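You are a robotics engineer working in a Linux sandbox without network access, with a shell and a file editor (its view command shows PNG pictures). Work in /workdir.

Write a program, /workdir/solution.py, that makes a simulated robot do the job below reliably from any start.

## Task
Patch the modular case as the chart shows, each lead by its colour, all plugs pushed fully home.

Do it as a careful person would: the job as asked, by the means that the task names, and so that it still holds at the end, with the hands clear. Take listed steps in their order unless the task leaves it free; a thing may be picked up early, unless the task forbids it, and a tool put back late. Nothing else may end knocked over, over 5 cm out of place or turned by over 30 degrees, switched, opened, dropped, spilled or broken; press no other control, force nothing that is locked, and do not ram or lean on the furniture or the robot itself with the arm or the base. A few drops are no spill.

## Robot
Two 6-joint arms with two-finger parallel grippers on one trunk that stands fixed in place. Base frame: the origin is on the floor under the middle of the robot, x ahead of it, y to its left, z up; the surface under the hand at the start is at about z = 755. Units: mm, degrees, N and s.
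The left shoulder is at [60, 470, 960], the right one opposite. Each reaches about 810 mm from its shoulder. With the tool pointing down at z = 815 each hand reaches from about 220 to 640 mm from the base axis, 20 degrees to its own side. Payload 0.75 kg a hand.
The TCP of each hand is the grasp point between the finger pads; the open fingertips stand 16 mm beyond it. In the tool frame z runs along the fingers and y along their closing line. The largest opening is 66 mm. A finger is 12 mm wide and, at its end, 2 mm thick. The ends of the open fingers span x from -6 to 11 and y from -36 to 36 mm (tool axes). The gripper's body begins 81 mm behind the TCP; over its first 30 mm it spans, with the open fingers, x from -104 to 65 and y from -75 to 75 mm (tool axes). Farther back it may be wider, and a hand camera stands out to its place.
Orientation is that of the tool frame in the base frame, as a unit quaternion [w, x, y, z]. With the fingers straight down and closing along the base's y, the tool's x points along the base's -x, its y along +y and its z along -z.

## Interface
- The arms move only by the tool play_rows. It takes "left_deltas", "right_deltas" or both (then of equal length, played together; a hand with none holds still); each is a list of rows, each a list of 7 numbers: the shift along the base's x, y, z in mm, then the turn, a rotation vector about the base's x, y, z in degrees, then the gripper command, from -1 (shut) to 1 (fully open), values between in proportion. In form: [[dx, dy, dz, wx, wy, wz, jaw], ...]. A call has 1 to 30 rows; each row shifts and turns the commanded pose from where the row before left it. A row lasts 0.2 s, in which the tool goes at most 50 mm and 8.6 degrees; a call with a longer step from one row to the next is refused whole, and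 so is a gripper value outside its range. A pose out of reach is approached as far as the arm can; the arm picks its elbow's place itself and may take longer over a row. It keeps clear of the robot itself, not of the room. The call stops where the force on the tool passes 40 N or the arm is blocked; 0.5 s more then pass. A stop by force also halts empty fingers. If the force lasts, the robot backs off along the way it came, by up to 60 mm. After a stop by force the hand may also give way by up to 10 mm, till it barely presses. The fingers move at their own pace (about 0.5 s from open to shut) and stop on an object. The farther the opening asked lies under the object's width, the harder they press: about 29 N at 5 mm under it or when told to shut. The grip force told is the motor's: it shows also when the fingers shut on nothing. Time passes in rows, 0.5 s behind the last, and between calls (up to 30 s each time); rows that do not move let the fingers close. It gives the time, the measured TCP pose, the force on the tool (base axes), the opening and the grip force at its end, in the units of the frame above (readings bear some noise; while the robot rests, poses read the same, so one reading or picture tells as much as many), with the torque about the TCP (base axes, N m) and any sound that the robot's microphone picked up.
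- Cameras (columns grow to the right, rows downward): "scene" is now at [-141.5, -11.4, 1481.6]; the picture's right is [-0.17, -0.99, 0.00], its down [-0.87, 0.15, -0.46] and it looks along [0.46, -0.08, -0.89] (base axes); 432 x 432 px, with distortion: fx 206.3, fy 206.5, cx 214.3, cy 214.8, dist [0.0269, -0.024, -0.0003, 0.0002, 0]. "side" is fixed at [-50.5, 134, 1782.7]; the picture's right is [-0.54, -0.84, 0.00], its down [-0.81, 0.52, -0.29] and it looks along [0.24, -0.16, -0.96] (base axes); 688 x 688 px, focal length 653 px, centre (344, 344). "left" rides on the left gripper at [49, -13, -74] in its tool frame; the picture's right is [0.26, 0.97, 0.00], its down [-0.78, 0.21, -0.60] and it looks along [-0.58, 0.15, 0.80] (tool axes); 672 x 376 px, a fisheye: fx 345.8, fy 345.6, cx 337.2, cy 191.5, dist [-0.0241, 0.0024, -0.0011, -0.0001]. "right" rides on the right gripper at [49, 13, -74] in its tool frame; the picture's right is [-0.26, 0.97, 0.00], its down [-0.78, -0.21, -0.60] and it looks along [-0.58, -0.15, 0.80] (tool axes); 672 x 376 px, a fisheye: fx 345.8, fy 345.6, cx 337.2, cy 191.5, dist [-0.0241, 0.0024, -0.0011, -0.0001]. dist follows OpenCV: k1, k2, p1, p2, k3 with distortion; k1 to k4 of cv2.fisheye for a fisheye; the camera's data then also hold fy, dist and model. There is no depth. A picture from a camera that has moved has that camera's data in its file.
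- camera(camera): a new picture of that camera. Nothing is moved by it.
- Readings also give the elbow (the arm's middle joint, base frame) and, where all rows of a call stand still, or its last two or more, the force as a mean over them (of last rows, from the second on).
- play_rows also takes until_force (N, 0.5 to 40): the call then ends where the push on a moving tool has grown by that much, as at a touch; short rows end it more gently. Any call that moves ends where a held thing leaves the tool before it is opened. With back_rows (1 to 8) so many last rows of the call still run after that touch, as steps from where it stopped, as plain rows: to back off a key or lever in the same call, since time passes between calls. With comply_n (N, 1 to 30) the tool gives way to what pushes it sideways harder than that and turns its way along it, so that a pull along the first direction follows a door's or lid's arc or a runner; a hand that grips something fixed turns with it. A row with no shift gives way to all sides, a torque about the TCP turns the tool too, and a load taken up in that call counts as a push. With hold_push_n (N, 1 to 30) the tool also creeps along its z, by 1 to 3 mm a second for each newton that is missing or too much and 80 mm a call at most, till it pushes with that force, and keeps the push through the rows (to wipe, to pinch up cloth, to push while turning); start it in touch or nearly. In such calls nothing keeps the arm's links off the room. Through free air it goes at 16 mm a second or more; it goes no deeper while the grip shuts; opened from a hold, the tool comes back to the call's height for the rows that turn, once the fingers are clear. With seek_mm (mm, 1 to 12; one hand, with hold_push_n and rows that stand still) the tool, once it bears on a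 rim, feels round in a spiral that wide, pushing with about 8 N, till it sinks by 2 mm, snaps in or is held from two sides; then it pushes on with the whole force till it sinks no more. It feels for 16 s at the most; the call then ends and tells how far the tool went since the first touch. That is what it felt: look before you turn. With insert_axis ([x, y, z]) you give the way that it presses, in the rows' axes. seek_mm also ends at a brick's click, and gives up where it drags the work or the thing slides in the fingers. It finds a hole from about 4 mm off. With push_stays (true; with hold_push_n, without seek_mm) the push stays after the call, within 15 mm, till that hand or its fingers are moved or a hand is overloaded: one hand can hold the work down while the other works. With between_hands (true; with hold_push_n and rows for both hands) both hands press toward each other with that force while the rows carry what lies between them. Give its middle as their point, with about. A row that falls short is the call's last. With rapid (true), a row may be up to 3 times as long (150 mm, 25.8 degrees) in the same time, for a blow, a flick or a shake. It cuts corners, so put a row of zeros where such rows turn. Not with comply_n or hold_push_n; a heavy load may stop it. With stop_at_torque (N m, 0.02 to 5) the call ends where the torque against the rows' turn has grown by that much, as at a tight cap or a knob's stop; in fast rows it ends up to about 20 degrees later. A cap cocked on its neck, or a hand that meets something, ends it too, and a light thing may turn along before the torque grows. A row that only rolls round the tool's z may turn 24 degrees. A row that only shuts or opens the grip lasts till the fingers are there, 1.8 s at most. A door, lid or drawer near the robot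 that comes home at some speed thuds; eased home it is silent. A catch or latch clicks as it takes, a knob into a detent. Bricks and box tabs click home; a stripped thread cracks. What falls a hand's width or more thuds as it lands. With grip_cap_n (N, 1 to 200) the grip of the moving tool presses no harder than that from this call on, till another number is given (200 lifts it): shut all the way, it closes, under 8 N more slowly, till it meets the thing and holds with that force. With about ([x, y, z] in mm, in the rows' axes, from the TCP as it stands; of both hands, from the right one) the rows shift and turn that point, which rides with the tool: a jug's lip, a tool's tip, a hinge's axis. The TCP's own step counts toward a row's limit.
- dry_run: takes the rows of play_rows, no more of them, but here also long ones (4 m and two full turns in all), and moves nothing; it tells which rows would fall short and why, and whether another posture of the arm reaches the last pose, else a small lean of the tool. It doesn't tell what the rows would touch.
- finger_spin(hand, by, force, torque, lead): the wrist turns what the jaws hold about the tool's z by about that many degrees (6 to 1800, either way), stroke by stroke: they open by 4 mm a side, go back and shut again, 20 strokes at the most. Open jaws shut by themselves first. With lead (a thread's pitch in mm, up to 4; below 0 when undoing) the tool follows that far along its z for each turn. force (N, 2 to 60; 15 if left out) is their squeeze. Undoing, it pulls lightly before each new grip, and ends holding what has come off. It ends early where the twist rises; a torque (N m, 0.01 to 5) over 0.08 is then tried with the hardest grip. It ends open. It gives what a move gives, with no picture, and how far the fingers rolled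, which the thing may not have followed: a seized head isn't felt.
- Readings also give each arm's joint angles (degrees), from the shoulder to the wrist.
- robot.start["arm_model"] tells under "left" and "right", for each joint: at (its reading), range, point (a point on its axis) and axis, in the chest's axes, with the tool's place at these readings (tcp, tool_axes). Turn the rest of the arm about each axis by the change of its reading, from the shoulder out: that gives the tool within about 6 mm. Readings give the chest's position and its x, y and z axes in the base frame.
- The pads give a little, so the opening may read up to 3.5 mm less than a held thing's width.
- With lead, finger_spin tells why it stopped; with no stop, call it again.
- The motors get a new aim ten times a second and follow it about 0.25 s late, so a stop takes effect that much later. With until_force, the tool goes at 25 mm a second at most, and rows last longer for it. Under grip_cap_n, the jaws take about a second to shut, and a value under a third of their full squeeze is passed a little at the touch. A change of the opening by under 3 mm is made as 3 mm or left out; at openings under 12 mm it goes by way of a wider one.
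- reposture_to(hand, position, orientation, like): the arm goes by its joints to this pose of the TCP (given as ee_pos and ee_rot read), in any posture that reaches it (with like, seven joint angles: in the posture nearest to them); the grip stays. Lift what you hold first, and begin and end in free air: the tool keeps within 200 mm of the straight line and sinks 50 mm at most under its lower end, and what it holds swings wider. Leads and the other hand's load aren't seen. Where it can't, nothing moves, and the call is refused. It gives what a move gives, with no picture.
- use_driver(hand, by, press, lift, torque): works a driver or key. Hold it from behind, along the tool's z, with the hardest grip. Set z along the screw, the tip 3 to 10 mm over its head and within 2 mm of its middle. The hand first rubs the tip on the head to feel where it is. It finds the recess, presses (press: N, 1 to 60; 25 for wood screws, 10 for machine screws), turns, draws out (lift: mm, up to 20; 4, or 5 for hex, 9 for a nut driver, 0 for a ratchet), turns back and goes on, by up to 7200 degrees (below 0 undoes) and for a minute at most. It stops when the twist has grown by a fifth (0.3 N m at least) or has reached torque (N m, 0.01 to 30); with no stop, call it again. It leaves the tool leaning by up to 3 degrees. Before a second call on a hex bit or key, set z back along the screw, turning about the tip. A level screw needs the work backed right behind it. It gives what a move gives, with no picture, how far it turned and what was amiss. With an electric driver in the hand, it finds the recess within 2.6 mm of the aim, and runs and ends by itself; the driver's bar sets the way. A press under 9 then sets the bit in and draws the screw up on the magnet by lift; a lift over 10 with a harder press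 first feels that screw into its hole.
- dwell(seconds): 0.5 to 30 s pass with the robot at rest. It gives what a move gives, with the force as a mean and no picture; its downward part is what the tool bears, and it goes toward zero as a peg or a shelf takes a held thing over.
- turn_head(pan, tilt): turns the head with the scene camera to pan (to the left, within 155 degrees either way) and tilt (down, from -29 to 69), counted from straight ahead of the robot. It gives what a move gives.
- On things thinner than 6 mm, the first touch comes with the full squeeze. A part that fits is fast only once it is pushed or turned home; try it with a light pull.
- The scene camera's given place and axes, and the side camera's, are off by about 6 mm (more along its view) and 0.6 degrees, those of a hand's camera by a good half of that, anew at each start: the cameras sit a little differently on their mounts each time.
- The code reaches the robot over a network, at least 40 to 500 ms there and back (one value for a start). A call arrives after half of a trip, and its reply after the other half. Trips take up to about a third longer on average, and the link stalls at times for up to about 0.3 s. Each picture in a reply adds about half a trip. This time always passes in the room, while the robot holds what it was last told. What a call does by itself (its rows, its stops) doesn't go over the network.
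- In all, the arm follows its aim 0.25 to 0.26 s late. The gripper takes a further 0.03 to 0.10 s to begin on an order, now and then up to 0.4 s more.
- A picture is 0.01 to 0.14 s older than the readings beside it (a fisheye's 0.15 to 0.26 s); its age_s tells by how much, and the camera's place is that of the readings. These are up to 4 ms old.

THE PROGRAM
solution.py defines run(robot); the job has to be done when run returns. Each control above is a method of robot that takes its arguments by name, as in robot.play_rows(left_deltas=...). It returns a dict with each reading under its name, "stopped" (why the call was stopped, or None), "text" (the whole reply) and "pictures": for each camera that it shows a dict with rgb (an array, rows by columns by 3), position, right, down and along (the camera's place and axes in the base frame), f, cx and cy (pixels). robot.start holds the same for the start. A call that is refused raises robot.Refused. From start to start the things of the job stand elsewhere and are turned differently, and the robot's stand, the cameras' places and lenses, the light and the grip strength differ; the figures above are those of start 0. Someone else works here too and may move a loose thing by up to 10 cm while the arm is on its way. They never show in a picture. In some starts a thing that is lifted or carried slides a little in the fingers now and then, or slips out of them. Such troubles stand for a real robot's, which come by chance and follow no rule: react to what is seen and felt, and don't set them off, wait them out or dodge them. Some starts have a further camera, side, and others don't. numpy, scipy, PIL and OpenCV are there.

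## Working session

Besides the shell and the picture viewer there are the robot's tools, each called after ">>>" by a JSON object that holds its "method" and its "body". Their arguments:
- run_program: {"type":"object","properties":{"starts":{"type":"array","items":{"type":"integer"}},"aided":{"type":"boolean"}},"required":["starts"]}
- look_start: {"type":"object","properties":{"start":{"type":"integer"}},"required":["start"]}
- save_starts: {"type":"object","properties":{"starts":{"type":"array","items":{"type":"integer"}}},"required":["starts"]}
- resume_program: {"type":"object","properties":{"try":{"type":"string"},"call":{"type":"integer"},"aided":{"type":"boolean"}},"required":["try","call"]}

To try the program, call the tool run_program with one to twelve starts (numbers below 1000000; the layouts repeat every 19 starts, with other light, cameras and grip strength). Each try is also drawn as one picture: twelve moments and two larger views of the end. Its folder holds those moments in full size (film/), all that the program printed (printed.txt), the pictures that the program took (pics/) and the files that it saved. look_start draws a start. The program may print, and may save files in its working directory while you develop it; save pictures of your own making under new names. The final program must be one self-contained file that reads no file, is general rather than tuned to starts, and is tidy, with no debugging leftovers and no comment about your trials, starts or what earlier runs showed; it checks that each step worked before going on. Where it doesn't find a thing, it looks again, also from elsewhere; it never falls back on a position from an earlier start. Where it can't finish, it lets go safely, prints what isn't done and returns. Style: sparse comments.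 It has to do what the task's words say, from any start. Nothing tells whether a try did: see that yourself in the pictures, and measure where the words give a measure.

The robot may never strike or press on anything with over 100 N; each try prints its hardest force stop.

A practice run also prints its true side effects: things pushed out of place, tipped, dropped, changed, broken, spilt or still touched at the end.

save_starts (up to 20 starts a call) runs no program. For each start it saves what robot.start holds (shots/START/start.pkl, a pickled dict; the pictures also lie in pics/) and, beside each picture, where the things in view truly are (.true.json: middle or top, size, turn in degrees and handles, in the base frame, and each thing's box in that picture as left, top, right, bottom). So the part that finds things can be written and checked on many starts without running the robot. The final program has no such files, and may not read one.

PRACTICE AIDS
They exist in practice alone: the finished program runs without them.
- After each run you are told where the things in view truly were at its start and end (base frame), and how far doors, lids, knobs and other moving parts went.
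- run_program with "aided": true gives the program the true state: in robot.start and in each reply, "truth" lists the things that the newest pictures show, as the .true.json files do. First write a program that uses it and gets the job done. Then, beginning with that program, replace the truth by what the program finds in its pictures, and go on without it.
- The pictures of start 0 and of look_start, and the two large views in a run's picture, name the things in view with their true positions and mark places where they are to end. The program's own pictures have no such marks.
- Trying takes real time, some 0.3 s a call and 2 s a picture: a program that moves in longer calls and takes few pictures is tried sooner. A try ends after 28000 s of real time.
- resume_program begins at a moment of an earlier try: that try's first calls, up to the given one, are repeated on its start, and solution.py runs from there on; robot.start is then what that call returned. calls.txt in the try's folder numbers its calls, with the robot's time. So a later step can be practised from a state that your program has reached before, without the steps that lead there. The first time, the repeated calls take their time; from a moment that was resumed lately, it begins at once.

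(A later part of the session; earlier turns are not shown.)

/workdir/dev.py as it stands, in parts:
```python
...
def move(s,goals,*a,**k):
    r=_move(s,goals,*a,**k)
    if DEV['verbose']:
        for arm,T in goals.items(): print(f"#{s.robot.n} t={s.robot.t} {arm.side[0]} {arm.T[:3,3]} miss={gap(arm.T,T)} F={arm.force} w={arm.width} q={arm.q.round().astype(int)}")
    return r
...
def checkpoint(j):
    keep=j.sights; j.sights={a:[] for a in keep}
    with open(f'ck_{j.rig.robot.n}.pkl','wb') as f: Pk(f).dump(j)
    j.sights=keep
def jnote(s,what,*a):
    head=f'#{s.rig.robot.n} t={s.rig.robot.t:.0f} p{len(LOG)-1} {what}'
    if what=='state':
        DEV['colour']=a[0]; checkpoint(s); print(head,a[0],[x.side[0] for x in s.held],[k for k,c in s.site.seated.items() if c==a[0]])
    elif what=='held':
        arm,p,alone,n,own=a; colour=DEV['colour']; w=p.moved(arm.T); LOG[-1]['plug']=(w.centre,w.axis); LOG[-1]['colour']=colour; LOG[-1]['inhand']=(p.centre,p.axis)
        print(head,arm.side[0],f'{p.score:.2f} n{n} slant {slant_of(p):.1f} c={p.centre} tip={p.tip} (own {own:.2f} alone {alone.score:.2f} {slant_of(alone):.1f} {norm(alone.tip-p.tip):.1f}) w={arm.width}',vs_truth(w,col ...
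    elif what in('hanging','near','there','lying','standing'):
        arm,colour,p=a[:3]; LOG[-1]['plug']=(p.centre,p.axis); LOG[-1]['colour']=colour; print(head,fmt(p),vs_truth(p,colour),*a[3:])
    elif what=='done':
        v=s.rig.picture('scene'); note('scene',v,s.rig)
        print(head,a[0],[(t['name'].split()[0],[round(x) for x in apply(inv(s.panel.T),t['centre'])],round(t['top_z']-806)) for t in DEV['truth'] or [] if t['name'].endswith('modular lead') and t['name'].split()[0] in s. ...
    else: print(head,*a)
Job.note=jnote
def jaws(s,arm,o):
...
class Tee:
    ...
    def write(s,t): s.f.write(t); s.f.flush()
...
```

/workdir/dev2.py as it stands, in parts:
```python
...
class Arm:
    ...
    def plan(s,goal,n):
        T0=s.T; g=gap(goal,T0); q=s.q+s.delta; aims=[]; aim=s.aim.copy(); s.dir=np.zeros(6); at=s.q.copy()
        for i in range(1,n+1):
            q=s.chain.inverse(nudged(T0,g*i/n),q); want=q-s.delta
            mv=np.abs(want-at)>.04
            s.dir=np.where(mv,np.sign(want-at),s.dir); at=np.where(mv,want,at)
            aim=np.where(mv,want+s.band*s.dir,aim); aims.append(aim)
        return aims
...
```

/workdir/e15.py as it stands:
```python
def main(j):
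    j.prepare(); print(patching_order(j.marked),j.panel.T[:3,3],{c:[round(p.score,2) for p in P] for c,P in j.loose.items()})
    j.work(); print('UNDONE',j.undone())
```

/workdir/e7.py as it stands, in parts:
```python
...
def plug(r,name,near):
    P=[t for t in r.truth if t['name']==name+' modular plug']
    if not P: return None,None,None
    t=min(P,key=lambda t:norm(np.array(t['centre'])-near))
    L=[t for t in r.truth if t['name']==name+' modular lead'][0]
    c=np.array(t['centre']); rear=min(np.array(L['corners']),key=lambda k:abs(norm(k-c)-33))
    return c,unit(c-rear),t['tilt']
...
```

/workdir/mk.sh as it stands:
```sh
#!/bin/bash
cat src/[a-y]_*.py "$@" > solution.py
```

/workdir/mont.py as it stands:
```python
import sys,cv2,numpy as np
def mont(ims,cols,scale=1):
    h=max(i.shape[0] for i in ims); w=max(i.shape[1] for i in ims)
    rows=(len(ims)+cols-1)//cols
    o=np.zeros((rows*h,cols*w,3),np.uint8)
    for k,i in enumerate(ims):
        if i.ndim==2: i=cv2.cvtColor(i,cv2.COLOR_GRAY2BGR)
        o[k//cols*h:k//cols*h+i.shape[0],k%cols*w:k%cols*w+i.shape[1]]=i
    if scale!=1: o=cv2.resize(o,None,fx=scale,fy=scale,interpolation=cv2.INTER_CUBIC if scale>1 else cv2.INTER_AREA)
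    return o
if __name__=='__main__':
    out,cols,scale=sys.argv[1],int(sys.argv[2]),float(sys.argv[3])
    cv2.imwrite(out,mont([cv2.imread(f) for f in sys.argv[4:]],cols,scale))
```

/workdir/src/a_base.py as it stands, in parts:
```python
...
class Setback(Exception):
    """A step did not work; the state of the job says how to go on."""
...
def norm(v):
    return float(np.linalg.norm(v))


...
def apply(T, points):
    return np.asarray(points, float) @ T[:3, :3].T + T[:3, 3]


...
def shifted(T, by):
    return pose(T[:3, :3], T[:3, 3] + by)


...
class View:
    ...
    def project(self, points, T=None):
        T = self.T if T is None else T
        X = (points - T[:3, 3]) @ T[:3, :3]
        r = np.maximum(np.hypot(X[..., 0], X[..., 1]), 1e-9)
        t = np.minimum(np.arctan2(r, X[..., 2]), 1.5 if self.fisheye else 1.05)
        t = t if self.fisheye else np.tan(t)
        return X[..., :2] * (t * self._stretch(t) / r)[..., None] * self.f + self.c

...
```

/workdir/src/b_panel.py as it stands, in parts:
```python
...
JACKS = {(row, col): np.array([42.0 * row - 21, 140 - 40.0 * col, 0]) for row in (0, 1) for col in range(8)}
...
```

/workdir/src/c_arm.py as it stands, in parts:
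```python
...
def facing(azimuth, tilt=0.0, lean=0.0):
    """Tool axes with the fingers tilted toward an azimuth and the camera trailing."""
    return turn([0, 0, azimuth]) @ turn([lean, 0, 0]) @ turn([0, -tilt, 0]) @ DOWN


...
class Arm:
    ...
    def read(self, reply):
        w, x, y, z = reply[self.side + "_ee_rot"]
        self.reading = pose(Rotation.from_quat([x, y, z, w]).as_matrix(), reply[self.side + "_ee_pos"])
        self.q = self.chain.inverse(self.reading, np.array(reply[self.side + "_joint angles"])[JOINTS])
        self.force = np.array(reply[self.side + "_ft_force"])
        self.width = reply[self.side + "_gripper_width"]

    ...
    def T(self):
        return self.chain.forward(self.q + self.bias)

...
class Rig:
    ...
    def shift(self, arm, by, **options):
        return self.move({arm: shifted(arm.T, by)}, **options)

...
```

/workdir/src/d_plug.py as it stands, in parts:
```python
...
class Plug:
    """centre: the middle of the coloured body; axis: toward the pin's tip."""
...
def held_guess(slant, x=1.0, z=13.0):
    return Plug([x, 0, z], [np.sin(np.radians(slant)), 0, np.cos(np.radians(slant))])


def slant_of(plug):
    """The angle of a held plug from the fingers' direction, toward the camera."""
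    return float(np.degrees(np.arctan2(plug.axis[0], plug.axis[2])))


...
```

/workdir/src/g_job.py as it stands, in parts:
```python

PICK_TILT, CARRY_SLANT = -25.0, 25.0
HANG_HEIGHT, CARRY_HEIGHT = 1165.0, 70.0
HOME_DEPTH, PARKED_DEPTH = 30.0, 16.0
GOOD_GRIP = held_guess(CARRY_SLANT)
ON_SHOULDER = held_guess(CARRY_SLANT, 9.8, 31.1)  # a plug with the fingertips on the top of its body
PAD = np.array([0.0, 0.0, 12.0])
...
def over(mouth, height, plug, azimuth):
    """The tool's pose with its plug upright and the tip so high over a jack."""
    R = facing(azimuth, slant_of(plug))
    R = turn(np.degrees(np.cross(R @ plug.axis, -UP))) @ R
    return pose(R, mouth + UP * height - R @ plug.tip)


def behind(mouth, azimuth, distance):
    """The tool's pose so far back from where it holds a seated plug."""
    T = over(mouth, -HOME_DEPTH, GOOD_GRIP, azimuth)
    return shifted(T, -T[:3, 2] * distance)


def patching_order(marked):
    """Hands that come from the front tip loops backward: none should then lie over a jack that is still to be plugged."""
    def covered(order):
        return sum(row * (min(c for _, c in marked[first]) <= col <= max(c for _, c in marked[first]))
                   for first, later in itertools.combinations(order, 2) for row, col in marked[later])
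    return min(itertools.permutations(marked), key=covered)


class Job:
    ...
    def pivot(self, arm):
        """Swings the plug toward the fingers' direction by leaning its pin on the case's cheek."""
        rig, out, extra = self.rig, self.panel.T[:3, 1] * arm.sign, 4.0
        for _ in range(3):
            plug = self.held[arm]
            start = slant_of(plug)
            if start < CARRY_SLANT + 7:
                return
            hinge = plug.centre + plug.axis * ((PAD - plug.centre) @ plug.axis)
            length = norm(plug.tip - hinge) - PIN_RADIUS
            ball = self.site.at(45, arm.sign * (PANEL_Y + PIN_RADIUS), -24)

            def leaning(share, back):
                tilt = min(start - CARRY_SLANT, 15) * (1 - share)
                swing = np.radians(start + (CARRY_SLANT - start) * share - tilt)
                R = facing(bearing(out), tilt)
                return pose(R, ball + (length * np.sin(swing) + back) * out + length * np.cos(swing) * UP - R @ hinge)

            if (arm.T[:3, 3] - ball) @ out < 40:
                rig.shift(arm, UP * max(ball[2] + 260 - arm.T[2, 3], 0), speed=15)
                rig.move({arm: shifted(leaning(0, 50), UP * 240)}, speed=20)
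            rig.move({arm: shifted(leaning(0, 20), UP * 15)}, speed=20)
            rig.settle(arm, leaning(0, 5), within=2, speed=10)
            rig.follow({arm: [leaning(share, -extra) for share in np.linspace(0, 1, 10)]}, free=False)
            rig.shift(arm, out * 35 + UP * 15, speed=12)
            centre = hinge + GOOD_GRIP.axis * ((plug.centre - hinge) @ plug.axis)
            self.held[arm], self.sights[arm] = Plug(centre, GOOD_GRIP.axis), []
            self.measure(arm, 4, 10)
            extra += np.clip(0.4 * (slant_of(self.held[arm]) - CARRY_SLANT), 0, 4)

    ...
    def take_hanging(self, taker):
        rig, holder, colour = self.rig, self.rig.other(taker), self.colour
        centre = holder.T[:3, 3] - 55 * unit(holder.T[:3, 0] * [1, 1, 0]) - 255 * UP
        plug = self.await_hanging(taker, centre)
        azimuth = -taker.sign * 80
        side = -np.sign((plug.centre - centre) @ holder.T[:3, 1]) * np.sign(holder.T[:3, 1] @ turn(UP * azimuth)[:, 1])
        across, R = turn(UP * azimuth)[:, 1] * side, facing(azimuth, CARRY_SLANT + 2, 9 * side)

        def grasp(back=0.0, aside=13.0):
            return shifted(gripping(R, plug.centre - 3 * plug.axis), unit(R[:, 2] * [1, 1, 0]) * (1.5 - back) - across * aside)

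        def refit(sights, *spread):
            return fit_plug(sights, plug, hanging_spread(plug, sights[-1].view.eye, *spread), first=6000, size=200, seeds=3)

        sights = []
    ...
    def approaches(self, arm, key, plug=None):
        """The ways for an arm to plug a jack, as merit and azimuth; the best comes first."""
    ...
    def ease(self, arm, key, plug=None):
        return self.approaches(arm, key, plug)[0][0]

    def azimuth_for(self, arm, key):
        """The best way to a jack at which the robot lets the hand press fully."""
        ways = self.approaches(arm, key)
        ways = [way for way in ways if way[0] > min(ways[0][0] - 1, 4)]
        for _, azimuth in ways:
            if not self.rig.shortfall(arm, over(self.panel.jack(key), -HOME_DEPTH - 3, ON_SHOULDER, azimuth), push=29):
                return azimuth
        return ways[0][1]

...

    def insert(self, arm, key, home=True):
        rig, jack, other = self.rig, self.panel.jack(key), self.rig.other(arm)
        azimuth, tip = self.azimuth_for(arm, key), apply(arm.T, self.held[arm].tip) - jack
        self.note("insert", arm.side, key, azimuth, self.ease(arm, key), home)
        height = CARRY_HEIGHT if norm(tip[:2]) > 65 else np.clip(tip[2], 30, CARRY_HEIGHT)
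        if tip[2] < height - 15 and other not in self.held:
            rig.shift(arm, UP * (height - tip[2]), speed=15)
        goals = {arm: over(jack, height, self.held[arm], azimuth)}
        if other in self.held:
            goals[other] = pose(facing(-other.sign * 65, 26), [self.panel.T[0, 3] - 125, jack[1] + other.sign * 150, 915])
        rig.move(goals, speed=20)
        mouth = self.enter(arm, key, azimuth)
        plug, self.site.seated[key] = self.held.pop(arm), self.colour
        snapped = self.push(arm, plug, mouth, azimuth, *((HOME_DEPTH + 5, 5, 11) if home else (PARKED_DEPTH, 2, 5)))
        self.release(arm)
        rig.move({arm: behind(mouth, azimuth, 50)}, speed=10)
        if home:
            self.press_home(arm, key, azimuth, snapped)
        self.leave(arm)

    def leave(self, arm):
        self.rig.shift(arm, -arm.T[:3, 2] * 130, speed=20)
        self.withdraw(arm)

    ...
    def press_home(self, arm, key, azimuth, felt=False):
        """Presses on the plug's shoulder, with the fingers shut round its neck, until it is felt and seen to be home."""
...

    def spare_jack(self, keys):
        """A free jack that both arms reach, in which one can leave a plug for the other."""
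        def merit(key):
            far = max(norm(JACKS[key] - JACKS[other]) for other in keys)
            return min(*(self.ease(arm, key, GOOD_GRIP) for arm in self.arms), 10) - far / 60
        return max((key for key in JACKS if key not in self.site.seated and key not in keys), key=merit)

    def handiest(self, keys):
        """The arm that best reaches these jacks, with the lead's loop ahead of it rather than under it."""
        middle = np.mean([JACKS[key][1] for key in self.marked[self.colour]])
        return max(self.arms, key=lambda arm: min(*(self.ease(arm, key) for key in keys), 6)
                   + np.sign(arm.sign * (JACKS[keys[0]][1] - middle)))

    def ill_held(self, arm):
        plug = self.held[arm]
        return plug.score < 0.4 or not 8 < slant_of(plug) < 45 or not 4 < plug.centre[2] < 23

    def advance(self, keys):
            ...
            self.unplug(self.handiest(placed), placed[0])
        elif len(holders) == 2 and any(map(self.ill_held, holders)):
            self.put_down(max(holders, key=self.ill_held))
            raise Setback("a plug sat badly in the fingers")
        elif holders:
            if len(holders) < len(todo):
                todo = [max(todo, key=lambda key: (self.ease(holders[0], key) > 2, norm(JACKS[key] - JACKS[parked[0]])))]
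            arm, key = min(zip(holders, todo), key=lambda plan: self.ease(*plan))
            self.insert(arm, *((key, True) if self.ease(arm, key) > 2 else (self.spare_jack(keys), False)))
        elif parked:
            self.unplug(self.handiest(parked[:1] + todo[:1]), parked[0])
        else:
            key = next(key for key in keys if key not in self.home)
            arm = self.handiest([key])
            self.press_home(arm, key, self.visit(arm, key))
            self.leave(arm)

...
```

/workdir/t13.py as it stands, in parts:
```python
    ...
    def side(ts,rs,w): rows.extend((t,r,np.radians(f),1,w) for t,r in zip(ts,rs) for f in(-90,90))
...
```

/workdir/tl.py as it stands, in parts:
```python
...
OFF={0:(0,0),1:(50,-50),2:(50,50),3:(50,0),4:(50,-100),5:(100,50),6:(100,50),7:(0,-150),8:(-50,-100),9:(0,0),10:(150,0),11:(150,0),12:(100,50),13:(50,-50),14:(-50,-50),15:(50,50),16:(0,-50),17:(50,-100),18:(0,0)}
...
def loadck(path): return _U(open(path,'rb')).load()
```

View /workdir/v/a.png

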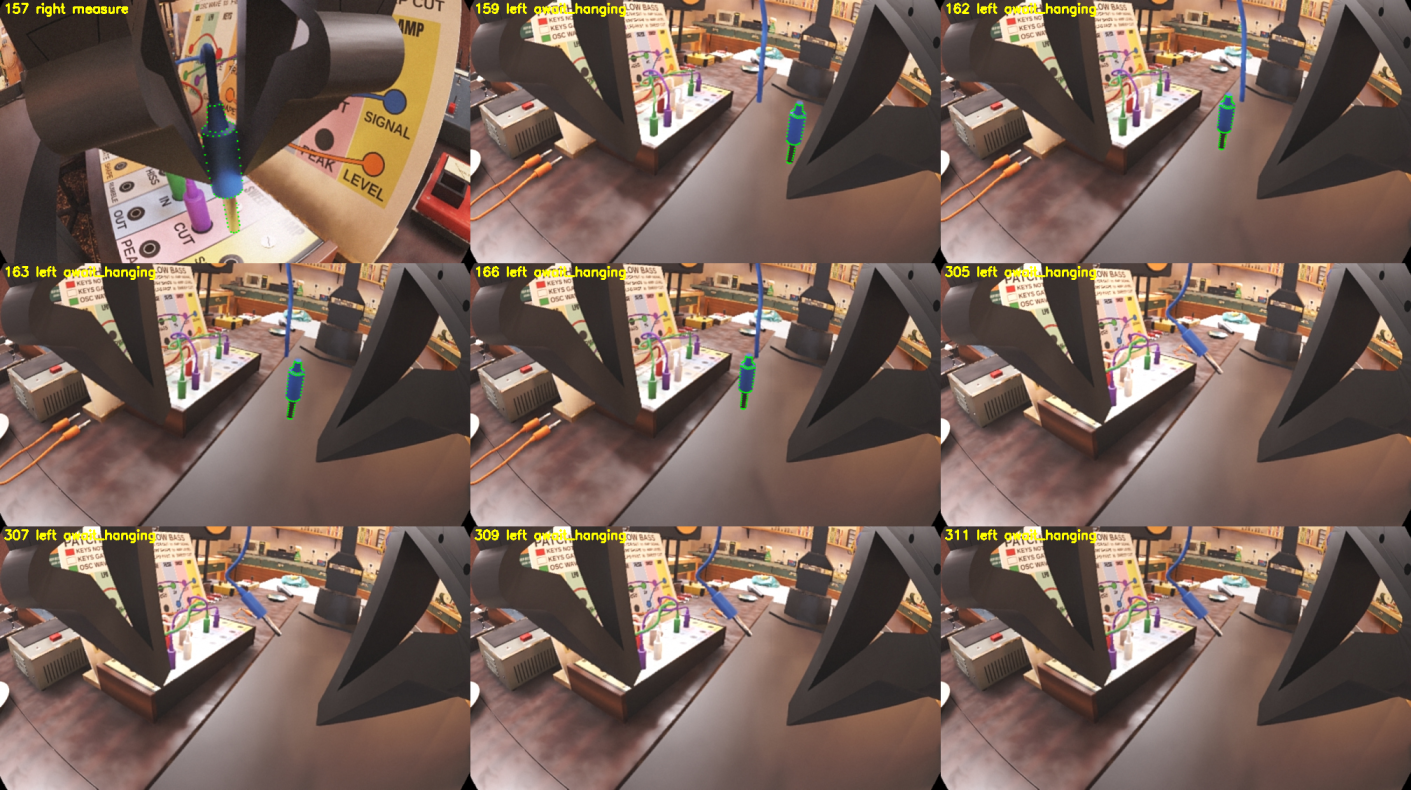

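```bash
cd /workdir && cat > t32.py <<'E'
from tl import *
j=loadck('runs/022_start7/ck_648.pkl')
for arm in j.arms:
  for s in (25,33,41,45):
    print(arm.side,s,[arm.lens.project(np.array([p.tip,p.tip+p.axis*10,p.tip+p.axis*30]),arm.mount)[:,1].round() for p in (held_guess(s),held_guess(s,5,17))])
E
python3 t32.py; cat src/b_panel.py | sed -n 60,186p
```

```text
left 25 [array([48., 33.,  8.]), array([36., 22., -1.])]
left 33 [array([ 36.,  19., -10.]), array([ 24.,   8., -19.])]
left 41 [array([ 24.,   5., -28.]), array([ 12.,  -6., -37.])]
left 45 [array([ 19.,  -2., -37.]), array([  7., -13., -46.])]
right 25 [array([51., 36., 11.]), array([39., 25.,  2.])]
right 33 [array([39., 21., -8.]), array([ 27.,  11., -17.])]
right 41 [array([ 28.,   8., -25.]), array([ 16.,  -3., -34.])]
right 45 [array([ 22.,   2., -34.]), array([ 10.,  -9., -43.])]
    def __init__(self, T, far_view):
        self.T = T
        self.coarse = self._sheet((-43, 75), (-280, 280), 4.0).render(far_view)[0]
        self.patches = []

    def _sheet(self, *extent):
        return Sheet(self.T, *extent)

    @property
    def sheet(self):
        return self._sheet((-85, 115), (-210, 210), 0.5)

    def jack(self, key):
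        return apply(self.T, JACKS[key])

    def _fit_rings(self, view, pixels, jacks, limits, around=None):
        for reach, limit in limits:
            rays = view.rays(pixels)
            rings = view.eye + rays * ((self.T[2, 3] - view.eye[2]) / rays[:, 2:])
            d = np.linalg.norm(jacks[:, None] - rings, axis=2)
            hit = (d.min(1) < limit) & (np.linalg.norm(jacks - (jacks if around is None else around), axis=1) < reach)
            if hit.sum() < 3:
                return 0
            miss = fit_view(view, jacks[hit], pixels[d.argmin(1)[hit]])
        return int((miss < 1.2).sum())

    def _likeness(self, view):
        rgb, seen = self._sheet((-43, 75), (-280, 280), 4.0).render(view, cv2.blur(view.rgb, (5, 5)))
        lit = seen & (grey(rgb) > 0.6 * np.percentile(grey(rgb), 90))
        if lit.sum() < 100:
            return -1.0
        near, far = (t - t.mean(0) for t in (tints(rgb)[lit], tints(self.coarse)[lit]))
        bright = grey(self.coarse) > 0.6 * np.percentile(grey(self.coarse), 90)
        return float(unit(near.ravel()) @ unit(far.ravel()) * bright[lit].mean())

    def register(self, view):
        """Corrects a roughly known view by the jack rings, telling the columns apart by their colours."""
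        prior = view.T
        rings = find_rings(view, self._sheet((-110, 130), (-260, 260), 1.0), 0.6)[0]
        pixels = view.project(rings)
        lattice = apply(self.T, [JACKS[row, 0] - [0, 40 * col, 0] for row in (0, 1) for col in range(-7, 15)])
        best = (6, None)
        for ring, key in itertools.product(rings[:6], ((0, 4), (1, 4))):
            view.T = view.expected = shifted(prior, self.jack(key) - ring)
            count = self._fit_rings(view, pixels, lattice, ((60, 9), (130, 7), (400, 5), (400, 2.5)), self.jack(key))
            if count > best[0]:
                best = (count, view.T)
            if best[0] >= 11:
                break
        scores = []
        for columns in range(-4, 5) if best[1] is not None else ():
            view.T = shifted(best[1], self.T[:3, 1] * 40 * columns)
            scores.append((self._likeness(view), columns, view.T))
        scores.sort(reverse=True)
        if scores and scores[0][0] > max(0.4, scores[1][0] + 0.15):
            view.T = view.expected = scores[0][2]
            pixels = view.project(find_rings(view, self.sheet, 0.55)[0])
            count = self._fit_rings(view, pixels, apply(self.T, list(JACKS.values())), ((1, 3), (1, 2)))
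            if count >= 7:
                return count
        view.T = view.expected = prior
        return 0

    def cast(self, views):
        """The panel's mean tint in these views, glare and print left out."""
        points = apply(self.T, [[x, JACKS[0, col][1], 0] for x in (0, 42, -40) for col in range(8)])
        pixels = [view.project(points) for view in views]
        rgb = np.array([view.sample(uv[None])[0] * view.inside(uv)[:, None] for view, uv in zip(views, pixels)], float)
        rgb = rgb.reshape(-1, 8, 3)
        plain = (rgb.max(2) < 245) & (rgb.min(2) > 80)
        return np.mean([np.median(tints(rgb[plain[:, col], col]), 0) for col in range(8) if plain[:, col].any()], 0)

    def learn(self, views):
        """Keeps, of each jack, label and title, the crispest look that two views agree on."""
        images = [(grey(rgb), seen) for rgb, seen in (self.sheet.render(v) for v in views)]
        spots = [(p[:2], (10, 10)) for p in JACKS.values()]
        spots += [(p[:2] - [15.5, dy], (6.5, 11)) for p in JACKS.values() for dy in (-8.5, 8.5)]
        spots += [(np.array([70.0, JACKS[0, col][1]]), (7, 16)) for col in range(8)]
        self.patches = []
        for xy, size in spots:
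            (r, c), (dr, dc) = np.round(self.sheet.cell(xy)).astype(int), np.divide(size, 0.5).astype(int)
            box = np.s_[r - dr:r + dr + 1, c - dc:c + dc + 1]
            cuts = [im[box] for im, seen in images if seen[box].all() and np.median(im[box]) > 60]
            pairs = [(cv2.matchTemplate(a, b, cv2.TM_CCOEFF_NORMED)[0, 0], a, b)
                     for a, b in itertools.combinations(cuts, 2)]
            pairs = [(s * min(a.std(), b.std()) ** 0.3, (a + b) / 2) for s, a, b in pairs if s > 0.75]
            if pairs:
                self.patches.append(((r, c), max(pairs, key=lambda e: e[0])[1]))
        return len(self.patches)

    def _matches(self, view, reach, most):
        rgb, seen = self.sheet.render(view)
        image, found = grey(rgb) * seen, []
        n = int(reach / self.sheet.step)
        for index, ((r, c), patch) in enumerate(self.patches):
            dr, dc = np.array(patch.shape) // 2
            r0, c0 = max(r - dr - n, 0), max(c - dc - n, 0)
            score = cv2.matchTemplate(image[r0:r + dr + n + 1, c0:c + dc + n + 1], patch, cv2.TM_CCOEFF_NORMED)
            found += [(index, r, c, r0 + dr + pr, c0 + dc + pc, s) for pr, pc, s in peaks(score, 0.62, 9, most)]
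        return np.array(found).reshape(-1, 6)

    def _refit(self, view, found):
        return fit_view(view, self.sheet.world(found[:, 1:3]), view.project(self.sheet.world(found[:, 3:5])))

    def locate(self, view, reach=28):
        """Corrects the view's pose by the panel; gives the number of patches that agree (0: not found)."""
        prior = view.T
        found = self._matches(view, reach, 3)
        if len(found) >= 6:
            shift = found[:, 3:5] - found[:, 1:3]
            apart = np.linalg.norm(found[:, None, 1:3] - found[:, 1:3], axis=2)
            differ = np.linalg.norm(shift[:, None] - shift, axis=2) / (4 + 0.08 * apart)
            votes = np.maximum(1 - differ ** 2, 0) * (found[:, 5] - 0.5)
            found = found[differ[votes.sum(1).argmax()] < 1]
            for reach in (5, 2):
                if len(found) < 6:
                    break
                self._refit(view, found)
                found = self._matches(view, reach, 1)
            else:
                if len(found) >= 6:
                    agree = self._refit(view, found) < 1.5
                    labels = sum(np.ptp(self.patches[int(index)][1].shape) > 0 for index in found[agree, 0])
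                    if agree.sum() >= 7 and labels >= 3 and np.ptp(found[agree, 1]) > 25 and np.ptp(found[agree, 2]) > 100:
                        return int(agree.sum())
        view.T = prior
        return 0
```

```bash
cd /workdir && cp -r src src_022 && python3 - <<'E'
p='src/g_job.py'; s=open(p).read()
def rep(a,b,n=1):
    global s
    assert s.count(a)==n,(a,s.count(a)); s=s.replace(a,b)
rep('''PICK_TILT, CARRY_SLANT = -25.0, 25.0
''','''PICK_TILT = -25.0
SLANTS = (25.0, 33.0, 41.0)  # of a plug in the fingers; the more, the farther the arm reaches with it
''')
rep('GOOD_GRIP = held_guess(CARRY_SLANT)','GOOD_GRIP = held_guess(SLANTS[0])')
rep('ON_SHOULDER = held_guess(CARRY_SLANT, 9.8, 31.1)','ON_SHOULDER = held_guess(SLANTS[0], 9.8, 31.1)')
rep('''        rig, out, extra = self.rig, self.panel.T[:3, 1] * arm.sign, 4.0
''','''        rig, out, slant, extra = self.rig, self.panel.T[:3, 1] * arm.sign, self.slant_for(arm), 4.0
''')
rep('if start < CARRY_SLANT + 7:','if start < slant + 7:')
rep('min(start - CARRY_SLANT, 15)','min(start - slant, 15)')
rep('(CARRY_SLANT - start)','(slant - start)')
rep('''            centre = hinge + GOOD_GRIP.axis * ((plug.centre - hinge) @ plug.axis)
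            self.held[arm], self.sights[arm] = Plug(centre, GOOD_GRIP.axis), []
''','''            axis = held_guess(slant).axis
            self.held[arm], self.sights[arm] = Plug(hinge + axis * ((plug.centre - hinge) @ plug.axis), axis), []
''')
rep('(slant_of(self.held[arm]) - CARRY_SLANT)','(slant_of(self.held[arm]) - slant)')
rep('facing(azimuth, CARRY_SLANT + 2, 9 * side)','facing(azimuth, self.slant_for(taker) + 2, 9 * side)')
rep('''    def azimuth_for(self, arm, key):
        """The best way to a jack at which the robot lets the hand press fully."""
        ways = self.approaches(arm, key)
        ways = [way for way in ways if way[0] > min(ways[0][0] - 1, 4)]
        for _, azimuth in ways:
''','''    def berth(self, arm, key, grips):
        """The jack to plug, and the grip for it: the one asked for, or else a free one nearby where the other arm takes over."""
        taken, other = self.site.seated.keys() | self.marked[self.colour], self.rig.other(arm)
        plans = sorted(itertools.product([key, *(JACKS.keys() - taken)], grips),
                       key=lambda plan: 32 * (plan[0] != key) + norm(JACKS[plan[0]] - JACKS[key]) + 4 * slant_of(plan[1]))
        for jack, grip in plans:
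            if self.ease(arm, jack, grip) > 2 and (jack == key or self.ease(other, jack, GOOD_GRIP) > 2):
                return jack, grip
        raise Setback("no jack is within reach")

    def slant_for(self, arm):
        """The slant at which an arm is to hold its end of the lead, allowing for getting a little less."""
        key = min(self.marked[self.colour], key=lambda key: arm.sign * key[1])
        return slant_of(self.berth(arm, key, [held_guess(slant - 4) for slant in SLANTS])[1]) + 4

    def azimuth_for(self, arm, key, pressing=True):
        """The best way to a jack; for pressing, one at which the robot lets the hand do so fully."""
        ways = self.approaches(arm, key)
        ways = [way for way in ways if way[0] > min(ways[0][0] - 1, 4)]
        for _, azimuth in ways if pressing else ():
''')
rep('''    def insert(self, arm, key, home=True):
        rig, jack, other = self.rig, self.panel.jack(key), self.rig.other(arm)
        azimuth, tip = self.azimuth_for(arm, key), apply(arm.T, self.held[arm].tip) - jack
''','''    def insert(self, arm, key):
        """Puts the held plug into a jack, and presses it home if it belongs there and this arm can."""
        rig, jack, other = self.rig, self.panel.jack(key), self.rig.other(arm)
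        home = key in self.marked[self.colour] and self.ease(arm, key, GOOD_GRIP) > 2
        azimuth, tip = self.azimuth_for(arm, key, home), apply(arm.T, self.held[arm].tip) - jack
''')
rep('''        rig.move({arm: behind(mouth, azimuth, 50)}, speed=10)
        if home:
            self.press_home(arm, key, azimuth, snapped)
        self.leave(arm)
''','''        if home:
            rig.move({arm: behind(mouth, azimuth, 50)}, speed=10)
            self.press_home(arm, key, azimuth, snapped)
        else:
            rig.shift(arm, -arm.T[:3, 2] * 40, speed=10)
        self.leave(arm)
''')
a=s.index('    def spare_jack'); b=s.index('    def handiest'); s=s[:a]+s[b:]
rep('not 8 < slant_of(plug) < 45','not 8 < slant_of(plug) < 50')
rep('''            self.insert(arm, *((key, True) if self.ease(arm, key) > 2 else (self.spare_jack(keys), False)))
''','''            self.insert(arm, self.berth(arm, key, [self.held[arm]])[0])
''')
rep('''        return max(self.arms, key=lambda arm: min(*(self.ease(arm, key) for key in keys), 6)
''','''        return max(self.arms, key=lambda arm: min(*(self.ease(arm, key, GOOD_GRIP) for key in keys), 6)
''')
open(p,'w').write(s)
E
grep -n CARRY_SLANT src/*.py dev.py; cat > t31.py <<'E'
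from tl import *
j=loadck('runs/022_start7/ck_648.pkl'); j.note=lambda *a:None
T0=j.panel.T.copy(); C0=j.site.chart.copy(); print(j.marked)
for off in sorted(set(OFF.values())):
    d=np.r_[np.array(off)-OFF[7],0]; j.panel.T=shifted(T0,d); j.site.chart=shifted(C0,d); row=[]; j.site.seated={}; t=time.time()
    for colour in patching_order(j.marked):
        j.colour=colour
        for arm in j.arms:
            s=j.slant_for(arm); key=min(j.marked[colour], key=lambda key: arm.sign * key[1]); k=j.berth(arm,key,[held_guess(s)])[0]
            if s>26 or k!=key: row.append((colour,arm.side[0],round(s),k))
        for k in j.marked[colour]: j.site.seated[k]=colour
    print(f'{str(off):12}',[k for k in OFF if OFF[k]==off],row,round(time.time()-t,1))
E
python3 t31.py
```

```text
{'green': [(0, 0), (1, 5)], 'purple': [(0, 1), (1, 6)], 'white': [(0, 2), (1, 3)], 'orange': [(0, 3), (0, 7)], 'blue': [(0, 5), (1, 7)], 'red': [(1, 0), (1, 2)]}
(-50, -100)  [8] [('blue', 'l', 33, (0, 4))] 0.4
(-50, -50)   [14] [('blue', 'l', 33, (0, 5))] 0.4
(0, -150)    [7] [('white', 'l', 33, (0, 2)), ('blue', 'l', 41, (0, 3)), ('orange', 'l', 41, (0, 3))] 0.4
(0, -50)     [16] [('blue', 'l', 33, (0, 5))] 0.4
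(0, 0)       [0, 9, 18] [] 0.4
(50, -100)   [4, 17] [('blue', 'l', 41, (0, 4)), ('orange', 'l', 33, (0, 3))] 0.4
(50, -50)    [1, 13] [('blue', 'l', 41, (0, 5))] 0.6
(50, 0)      [3] [] 0.4
(50, 50)     [2, 15] [] 0.4
(100, 50)    [5, 6, 12] [] 0.4
(150, 0)     [10, 11] [('blue', 'l', 41, (0, 5))] 0.4
```

```bash
cd /workdir && python3 - <<'E'
p='dev.py'; s=open(p).read()
s=s.replace("""        DEV['colour']=a[0]; checkpoint(s);""","""        DEV['setbacks']=DEV.get('setbacks',0)
        if s.rig.robot.t>DEV.get('limit',1750): raise RuntimeError('dev time limit')
        DEV['colour']=a[0]; checkpoint(s);""")
s=s.replace("""    else: print(head,*a)
""","""    elif what=='review': print(head,' '.join(f'{"FB"[k[0]]}{k[1]}:{v[0]:.2f}/{v[1]:.0f}' for k,v in a[0].items()))
    else: print(head,*a)
""")
open(p,'w').write(s)
E
./mk.sh dev.py e15.py && python3 -c "import ast;ast.parse(open('solution.py').read())"
```

```text
(no output)
```

>>> {"method": "run_program", "body": {"starts": [26,23,20,30,46,35,33,36], "aided": true}}

```text
start 26: the program ran to its end; ended at 1316 s after 960 calls; force stops 0; side effects: none; picture: runs/023_start26/film.png
truly, at the start (base frame, mm): red modular lead middle [274.0, 157.0, 758.0]; red modular plug middle [261.0, 50.0, 762.0], turned 148.0 degrees; red modular plug middle [297.0, 52.0, 762.0], turned 174.0 degrees; white modular lead middle [277.0, -555.0, 758.0]; white modular plug middle [272.0, -448.0, 762.0], turned 149.0 degrees; white modular plug middle [308.0, -452.0, 762.0], turned 20.0 degrees; green modular lead middle [360.0, 156.0, 758.0]; green modular plug middle [340.0, 50.0, 762.0], turned 11.0 degrees; green modular plug middle [376.0, 49.0, 762.0], turned 166.0 degrees; blue modular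 lead middle [360.0, -546.0, 758.0]; blue modular plug middle [342.0, -440.0, 762.0], turned 165.0 degrees; blue modular plug middle [378.0, -440.0, 762.0], turned 18.0 degrees; orange modular lead middle [434.0, 165.0, 758.0]; orange modular plug middle [416.0, 59.0, 762.0], turned 12.0 degrees; orange modular plug middle [452.0, 58.0, 762.0], turned 173.0 degrees; purple modular lead middle [434.0, -567.0, 758.0]
truly, at the end (base frame, mm): red modular lead middle [355.0, -114.0, 901.0]; red modular plug middle [314.0, -146.0, 813.0], turned -92.0 degrees; red modular plug middle [325.0, -67.0, 812.0], turned 114.0 degrees; white modular lead middle [334.0, -133.0, 868.0]; white modular plug middle [272.0, -140.0, 812.0], turned -119.0 degrees; white modular plug middle [308.0, -186.0, 812.0], turned 68.0 degrees; green modular lead middle [275.0, -161.0, 849.0]; green modular plug middle [296.0, -265.0, 812.0], turned -43.0 degrees; green modular plug middle [284.0, -61.0, 812.0], turned 131.0 degrees; blue modular lead middle [237.0, -271.0, 873.0]; blue modular plug middle [254.0, -258.0, 812.0], turned 121.0 degrees; blue modular plug middle [284.0, -344.0, 812.0], turned 57.0 degrees; orange modular lead middle [238.0, -259.0, 896.0]; orange modular plug middle [242.0, -338.0, 812.0], turned -9.0 degrees; orange modular plug middle [266.0, -179.0, 812.0], turned 84.0 degrees; purple modular lead middle [311.0, -196.0, 871.0]
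ok sim 1315.6 wall 4200

start 23: the program ran to its end; ended at 1423 s after 933 calls; force stops 0; side effects: none; picture: runs/023_start23/film.png
truly, at the start (base frame, mm): red modular lead middle [314.0, 203.0, 758.0]; red modular plug middle [310.0, 95.0, 762.0], turned 51.0 degrees; red modular plug middle [346.0, 100.0, 762.0], turned 179.0 degrees; white modular lead middle [308.0, -527.0, 758.0]; white modular plug middle [306.0, -420.0, 762.0], turned 147.0 degrees; white modular plug middle [342.0, -425.0, 762.0], turned 18.0 degrees; green modular lead middle [399.0, 200.0, 758.0]; green modular plug middle [380.0, 94.0, 762.0], turned 12.0 degrees; green modular plug middle [416.0, 94.0, 762.0], turned 166.0 degrees; blue modular lead middle [405.0, -545.0, 758.0]; blue modular plug middle [380.0, -441.0, 762.0], turned 166.0 degrees; blue modular plug middle [415.0, -438.0, 762.0], turned 26.0 degrees; orange modular lead middle [484.0, 215.0, 758.0]; orange modular plug middle [466.0, 109.0, 762.0], turned 12.0 degrees; orange modular plug middle [502.0, 108.0, 762.0], turned 173.0 degrees; purple modular lead middle [484.0, -517.0, 758.0]
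truly, at the end (base frame, mm): red modular lead middle [425.0, -55.0, 888.0]; red modular plug middle [379.0, -90.0, 812.0], turned -72.0 degrees; red modular plug middle [379.0, -10.0, 813.0], turned 135.0 degrees; white modular lead middle [400.0, -84.0, 858.0]; white modular plug middle [337.0, -90.0, 812.0], turned -106.0 degrees; white modular plug middle [379.0, -130.0, 812.0], turned 49.0 degrees; green modular lead middle [387.0, -104.0, 872.0]; green modular plug middle [337.0, -10.0, 813.0], turned 122.0 degrees; green modular plug middle [379.0, -210.0, 812.0], turned -134.0 degrees; blue modular lead middle [354.0, -241.0, 911.0]; blue modular plug middle [337.0, -210.0, 813.0], turned -121.0 degrees; blue modular plug middle [379.0, -290.0, 812.0], turned 68.0 degrees; orange modular lead middle [316.0, -215.0, 898.0]; orange modular plug middle [337.0, -290.0, 812.0], turned -15.0 degrees; orange modular plug middle [337.0, -130.0, 812.0], turned 99.0 degrees; purple modular lead middle [385.0, -142.0, 874.0]
ok sim 1422.7 wall 3878

start 20: the program ran to its end; ended at 1126 s after 865 calls; force stops 0; side effects: none; picture: runs/023_start20/film.png
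truly, at the start (base frame, mm): red modular lead middle [310.0, 256.0, 758.0]; red modular plug middle [300.0, 149.0, 762.0], turned 144.0 degrees; red modular plug middle [336.0, 152.0, 762.0], turned 176.0 degrees; white modular lead middle [287.0, -462.0, 758.0]; white modular plug middle [312.0, -357.0, 762.0], turned -22.0 degrees; white modular plug middle [345.0, -372.0, 762.0], turned -21.0 degrees; green modular lead middle [391.0, 290.0, 758.0]; green modular plug middle [378.0, 182.0, 762.0], turned 15.0 degrees; green modular plug middle [414.0, 184.0, 762.0], turned 169.0 degrees; blue modular lead middle [409.0, -438.0, 758.0]; blue modular plug middle [389.0, -332.0, 762.0], turned 163.0 degrees; blue modular plug middle [425.0, -332.0, 762.0], turned 23.0 degrees; orange modular lead middle [484.0, 265.0, 758.0]; orange modular plug middle [466.0, 159.0, 762.0], turned 12.0 degrees; orange modular plug middle [502.0, 158.0, 762.0], turned 173.0 degrees; purple modular lead middle [484.0, -467.0, 758.0]
truly, at the end (base frame, mm): red modular lead middle [411.0, 0.0, 895.0]; red modular plug middle [370.0, 53.0, 812.0], turned 130.0 degrees; red modular plug middle [370.0, -27.0, 813.0], turned 176.0 degrees; white modular lead middle [376.0, -4.0, 879.0]; white modular plug middle [370.0, -67.0, 812.0], turned 88.0 degrees; white modular plug middle [328.0, -27.0, 813.0], turned -2.0 degrees; green modular lead middle [344.0, -50.0, 888.0]; green modular plug middle [370.0, -147.0, 813.0], turned -81.0 degrees; green modular plug middle [328.0, 53.0, 813.0], turned 119.0 degrees; blue modular lead middle [393.0, -162.0, 880.0]; blue modular plug middle [369.0, -227.0, 812.0], turned 52.0 degrees; blue modular plug middle [328.0, -147.0, 812.0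], turned -26.0 degrees; orange modular lead middle [346.0, -148.0, 901.0]; orange modular plug middle [327.0, -227.0, 812.0], turned -76.0 degrees; orange modular plug middle [328.0, -67.0, 813.0], turned 163.0 degrees; purple modular lead middle [352.0, -83.0, 893.0]
ok sim 1126.0 wall 3268

start 30: the program ran to its end; ended at 1142 s after 913 calls; force stops 0; side effects: none; picture: runs/023_start30/film.png
truly, at the start (base frame, mm): red modular lead middle [440.0, 296.0, 758.0]; red modular plug middle [416.0, 191.0, 762.0], turned 48.0 degrees; red modular plug middle [452.0, 189.0, 762.0], turned 168.0 degrees; white modular lead middle [453.0, -389.0, 758.0]; white modular plug middle [414.0, -286.0, 762.0], turned 169.0 degrees; white modular plug middle [451.0, -284.0, 762.0], turned 25.0 degrees; green modular lead middle [518.0, 336.0, 758.0]; green modular plug middle [488.0, 233.0, 762.0], turned 6.0 degrees; green modular plug middle [523.0, 228.0, 762.0], turned 159.0 degrees; blue modular lead middle [516.0, -400.0, 758.0]; blue modular plug middle [492.0, -298.0, 762.0], turned 167.0 degrees; blue modular plug middle [528.0, -290.0, 762.0], turned 17.0 degrees; orange modular lead middle [584.0, 315.0, 758.0]; orange modular plug middle [566.0, 209.0, 762.0], turned 10.0 degrees; orange modular plug middle [602.0, 208.0, 762.0], turned 174.0 degrees; purple modular lead middle [584.0, -418.0, 758.0]
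truly, at the end (base frame, mm): red modular lead middle [521.0, 41.0, 895.0]; red modular plug middle [479.0, 10.0, 812.0], turned -69.0 degrees; red modular plug middle [479.0, 90.0, 812.0], turned 139.0 degrees; white modular lead middle [492.0, 24.0, 888.0]; white modular plug middle [479.0, -30.0, 812.0], turned 42.0 degrees; white modular plug middle [437.0, 10.0, 813.0], turned -1.0 degrees; green modular lead middle [467.0, -7.0, 890.0]; green modular plug middle [479.0, -110.0, 812.0], turned -64.0 degrees; green modular plug middle [437.0, 90.0, 813.0], turned 155.0 degrees; blue modular lead middle [469.0, -137.0, 909.0]; blue modular plug middle [437.0, -110.0, 813.0], turned -115.0 degrees; blue modular plug middle [479.0, -190.0, 812.0], turned 50.0 degrees; orange modular lead middle [453.0, -110.0, 901.0]; orange modular plug middle [437.0, -190.0, 812.0], turned -38.0 degrees; orange modular plug middle [437.0, -30.0, 813.0], turned 161.0 degrees; purple modular lead middle [467.0, -47.0, 890.0]
ok sim 1142.4 wall 3303

start 46: the program ran to its end; ended at 1224 s after 916 calls; force stops 0; side effects: none; picture: runs/023_start46/film.png
truly, at the start (base frame, mm): red modular lead middle [237.0, 187.0, 758.0]; red modular plug middle [216.0, 81.0, 762.0], turned 52.0 degrees; red modular plug middle [252.0, 80.0, 762.0], turned 170.0 degrees; white modular lead middle [213.0, -485.0, 758.0]; white modular plug middle [204.0, -377.0, 762.0], turned 151.0 degrees; white modular plug middle [240.0, -380.0, 762.0], turned 22.0 degrees; green modular lead middle [294.0, 225.0, 758.0]; green modular plug middle [295.0, 117.0, 762.0], turned 22.0 degrees; green modular plug middle [330.0, 123.0, 762.0], turned 176.0 degrees; blue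 modular lead middle [311.0, -498.0, 758.0]; blue modular plug middle [286.0, -393.0, 762.0], turned 165.0 degrees; blue modular plug middle [322.0, -391.0, 762.0], turned 24.0 degrees; orange modular lead middle [384.0, 215.0, 758.0]; orange modular plug middle [366.0, 109.0, 762.0], turned 12.0 degrees; orange modular plug middle [402.0, 108.0, 762.0], turned 173.0 degrees; purple modular lead middle [384.0, -517.0, 758.0]
truly, at the end (base frame, mm): red modular lead middle [314.0, -52.0, 904.0]; red modular plug middle [279.0, -90.0, 813.0], turned -83.0 degrees; red modular plug middle [279.0, -10.0, 812.0], turned 121.0 degrees; white modular lead middle [292.0, -76.0, 886.0]; white modular plug middle [237.0, -90.0, 812.0], turned -128.0 degrees; white modular plug middle [279.0, -130.0, 812.0], turned 52.0 degrees; green modular lead middle [258.0, -113.0, 885.0]; green modular plug middle [279.0, -210.0, 813.0], turned -84.0 degrees; green modular plug middle [237.0, -10.0, 813.0], turned 138.0 degrees; blue modular lead middle [299.0, -227.0, 886.0]; blue modular plug middle [279.0, -290.0, 812.0], turned 71.0 degrees; blue modular plug middle [237.0, -210.0, 813.0], turned -50.0 degrees; orange modular lead middle [234.0, -215.0, 906.0]; orange modular plug middle [237.0, -290.0, 813.0], turned -83.0 degrees; orange modular plug middle [237.0, -130.0, 812.0], turned 92.0 degrees; purple modular lead middle [255.0, -148.0, 876.0]
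ok sim 1224.1 wall 3868

start 35: the program ran to its end; ended at 1077 s after 865 calls; force stops 2, the hardest at 40 N; side effects: none; picture: runs/023_start35/film.png
truly, at the start (base frame, mm): red modular lead middle [273.0, 252.0, 758.0]; red modular plug middle [268.0, 144.0, 762.0], turned 52.0 degrees; red modular plug middle [303.0, 148.0, 762.0], turned 178.0 degrees; white modular lead middle [283.0, -457.0, 758.0]; white modular plug middle [271.0, -350.0, 762.0], turned 153.0 degrees; white modular plug middle [307.0, -352.0, 762.0], turned 24.0 degrees; green modular lead middle [360.0, 247.0, 758.0]; green modular plug middle [342.0, 140.0, 762.0], turned 11.0 degrees; green modular plug middle [378.0, 140.0, 762.0], turned 167.0 degrees; blue modular lead middle [360.0, -446.0, 758.0]; blue modular plug middle [342.0, -340.0, 762.0], turned 165.0 degrees; blue modular plug middle [378.0, -340.0, 762.0], turned 18.0 degrees; orange modular lead middle [434.0, 265.0, 758.0]; orange modular plug middle [416.0, 159.0, 762.0], turned 12.0 degrees; orange modular plug middle [452.0, 158.0, 762.0], turned 173.0 degrees; purple modular lead middle [434.0, -467.0, 758.0]
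truly, at the end (base frame, mm): red modular lead middle [344.0, 5.0, 907.0]; red modular plug middle [318.0, -27.0, 812.0], turned -58.0 degrees; red modular plug middle [318.0, 53.0, 813.0], turned 121.0 degrees; white modular lead middle [328.0, -22.0, 893.0]; white modular plug middle [275.0, -26.0, 812.0], turned -111.0 degrees; white modular plug middle [317.0, -67.0, 812.0], turned 38.0 degrees; green modular lead middle [314.0, -46.0, 884.0]; green modular plug middle [276.0, 54.0, 813.0], turned 138.0 degrees; green modular plug middle [317.0, -147.0, 812.0], turned -130.0 degrees; blue modular lead middle [299.0, -170.0, 910.0]; blue modular plug middle [275.0, -146.0, 812.0], turned -169.0 degrees; blue modular plug middle [316.0, -227.0, 812.0], turned 75.0 degrees; orange modular lead middle [276.0, -152.0, 905.0]; orange modular plug middle [274.0, -227.0, 813.0], turned -78.0 degrees; orange modular plug middle [275.0, -66.0, 813.0], turned 110.0 degrees; purple modular lead middle [320.0, -73.0, 886.0]
ok sim 1077.1 wall 3226

start 33: the program ran to its end; ended at 1296 s after 871 calls; force stops 0; side effects: none; picture: runs/023_start33/film.png
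truly, at the start (base frame, mm): red modular lead middle [225.0, 274.0, 758.0]; red modular plug middle [211.0, 168.0, 762.0], turned 55.0 degrees; red modular plug middle [247.0, 169.0, 762.0], turned 173.0 degrees; white modular lead middle [227.0, -450.0, 758.0]; white modular plug middle [201.0, -346.0, 762.0], turned 161.0 degrees; white modular plug middle [236.0, -343.0, 762.0], turned 32.0 degrees; green modular lead middle [322.0, 244.0, 758.0]; green modular plug middle [285.0, 143.0, 762.0], turned 3.0 degrees; green modular plug middle [320.0, 136.0, 762.0], turned 155.0 degrees; blue modular lead middle [307.0, -448.0, 758.0]; blue modular plug middle [281.0, -344.0, 762.0], turned 167.0 degrees; blue modular plug middle [317.0, -341.0, 762.0], turned 27.0 degrees; orange modular lead middle [384.0, 265.0, 758.0]; orange modular plug middle [366.0, 159.0, 762.0], turned 13.0 degrees; orange modular plug middle [402.0, 158.0, 762.0], turned 172.0 degrees; purple modular lead middle [384.0, -467.0, 758.0]
truly, at the end (base frame, mm): red modular lead middle [306.0, -7.0, 905.0]; red modular plug middle [279.0, -40.0, 812.0], turned -66.0 degrees; red modular plug middle [279.0, 40.0, 812.0], turned 135.0 degrees; white modular lead middle [279.0, -40.0, 905.0]; white modular plug middle [237.0, -40.0, 812.0], turned -117.0 degrees; white modular plug middle [279.0, -80.0, 812.0], turned 49.0 degrees; green modular lead middle [264.0, -58.0, 882.0]; green modular plug middle [279.0, -160.0, 812.0], turned -93.0 degrees; green modular plug middle [237.0, 40.0, 812.0], turned 134.0 degrees; blue modular lead middle [251.0, -188.0, 911.0]; blue modular plug middle [237.0, -160.0, 812.0], turned -148.0 degrees; blue modular plug middle [279.0, -240.0, 812.0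], turned 96.0 degrees; orange modular lead middle [275.0, -165.0, 889.0]; orange modular plug middle [237.0, -80.0, 813.0], turned 178.0 degrees; orange modular plug middle [237.0, -240.0, 812.0], turned 164.0 degrees; purple modular lead middle [256.0, -92.0, 861.0]
ok sim 1295.5 wall 3518

start 36: the program ran to its end; ended at 1446 s after 961 calls; force stops 0; side effects: none; picture: runs/023_start36/film.png
truly, at the start (base frame, mm): red modular lead middle [346.0, 189.0, 758.0]; red modular plug middle [309.0, 88.0, 762.0], turned 36.0 degrees; red modular plug middle [344.0, 82.0, 762.0], turned 162.0 degrees; white modular lead middle [335.0, -508.0, 758.0]; white modular plug middle [304.0, -405.0, 762.0], turned 163.0 degrees; white modular plug middle [339.0, -400.0, 762.0], turned 34.0 degrees; green modular lead middle [404.0, 235.0, 758.0]; green modular plug middle [383.0, 129.0, 762.0], turned 11.0 degrees; green modular plug middle [419.0, 128.0, 762.0], turned 165.0 degrees; blue modular lead middle [410.0, -533.0, 758.0]; blue modular plug middle [381.0, -429.0, 762.0], turned 167.0 degrees; blue modular plug middle [417.0, -426.0, 762.0], turned 27.0 degrees; orange modular lead middle [484.0, 215.0, 758.0]; orange modular plug middle [466.0, 109.0, 762.0], turned 13.0 degrees; orange modular plug middle [502.0, 108.0, 762.0], turned 172.0 degrees; purple modular lead middle [484.0, -517.0, 758.0]
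truly, at the end (base frame, mm): red modular lead middle [398.0, -59.0, 896.0]; red modular plug middle [357.0, -8.0, 812.0], turned 131.0 degrees; red modular plug middle [361.0, -88.0, 812.0], turned 172.0 degrees; white modular lead middle [370.0, -75.0, 889.0]; white modular plug middle [319.0, -90.0, 813.0], turned -112.0 degrees; white modular plug middle [363.0, -128.0, 812.0], turned 64.0 degrees; green modular lead middle [362.0, -107.0, 891.0]; green modular plug middle [315.0, -10.0, 812.0], turned 141.0 degrees; green modular plug middle [367.0, -208.0, 812.0], turned -138.0 degrees; blue modular lead middle [393.0, -224.0, 871.0]; blue modular plug middle [371.0, -288.0, 813.0], turned 61.0 degrees; blue modular plug middle [325.0, -210.0, 813.0], turned -54.0 degrees; orange modular lead middle [317.0, -216.0, 904.0]; orange modular plug middle [329.0, -290.0, 812.0], turned -28.0 degrees; orange modular plug middle [321.0, -130.0, 812.0], turned 95.0 degrees; purple modular lead middle [360.0, -144.0, 890.0]
ok sim 1445.3 wall 3984
```

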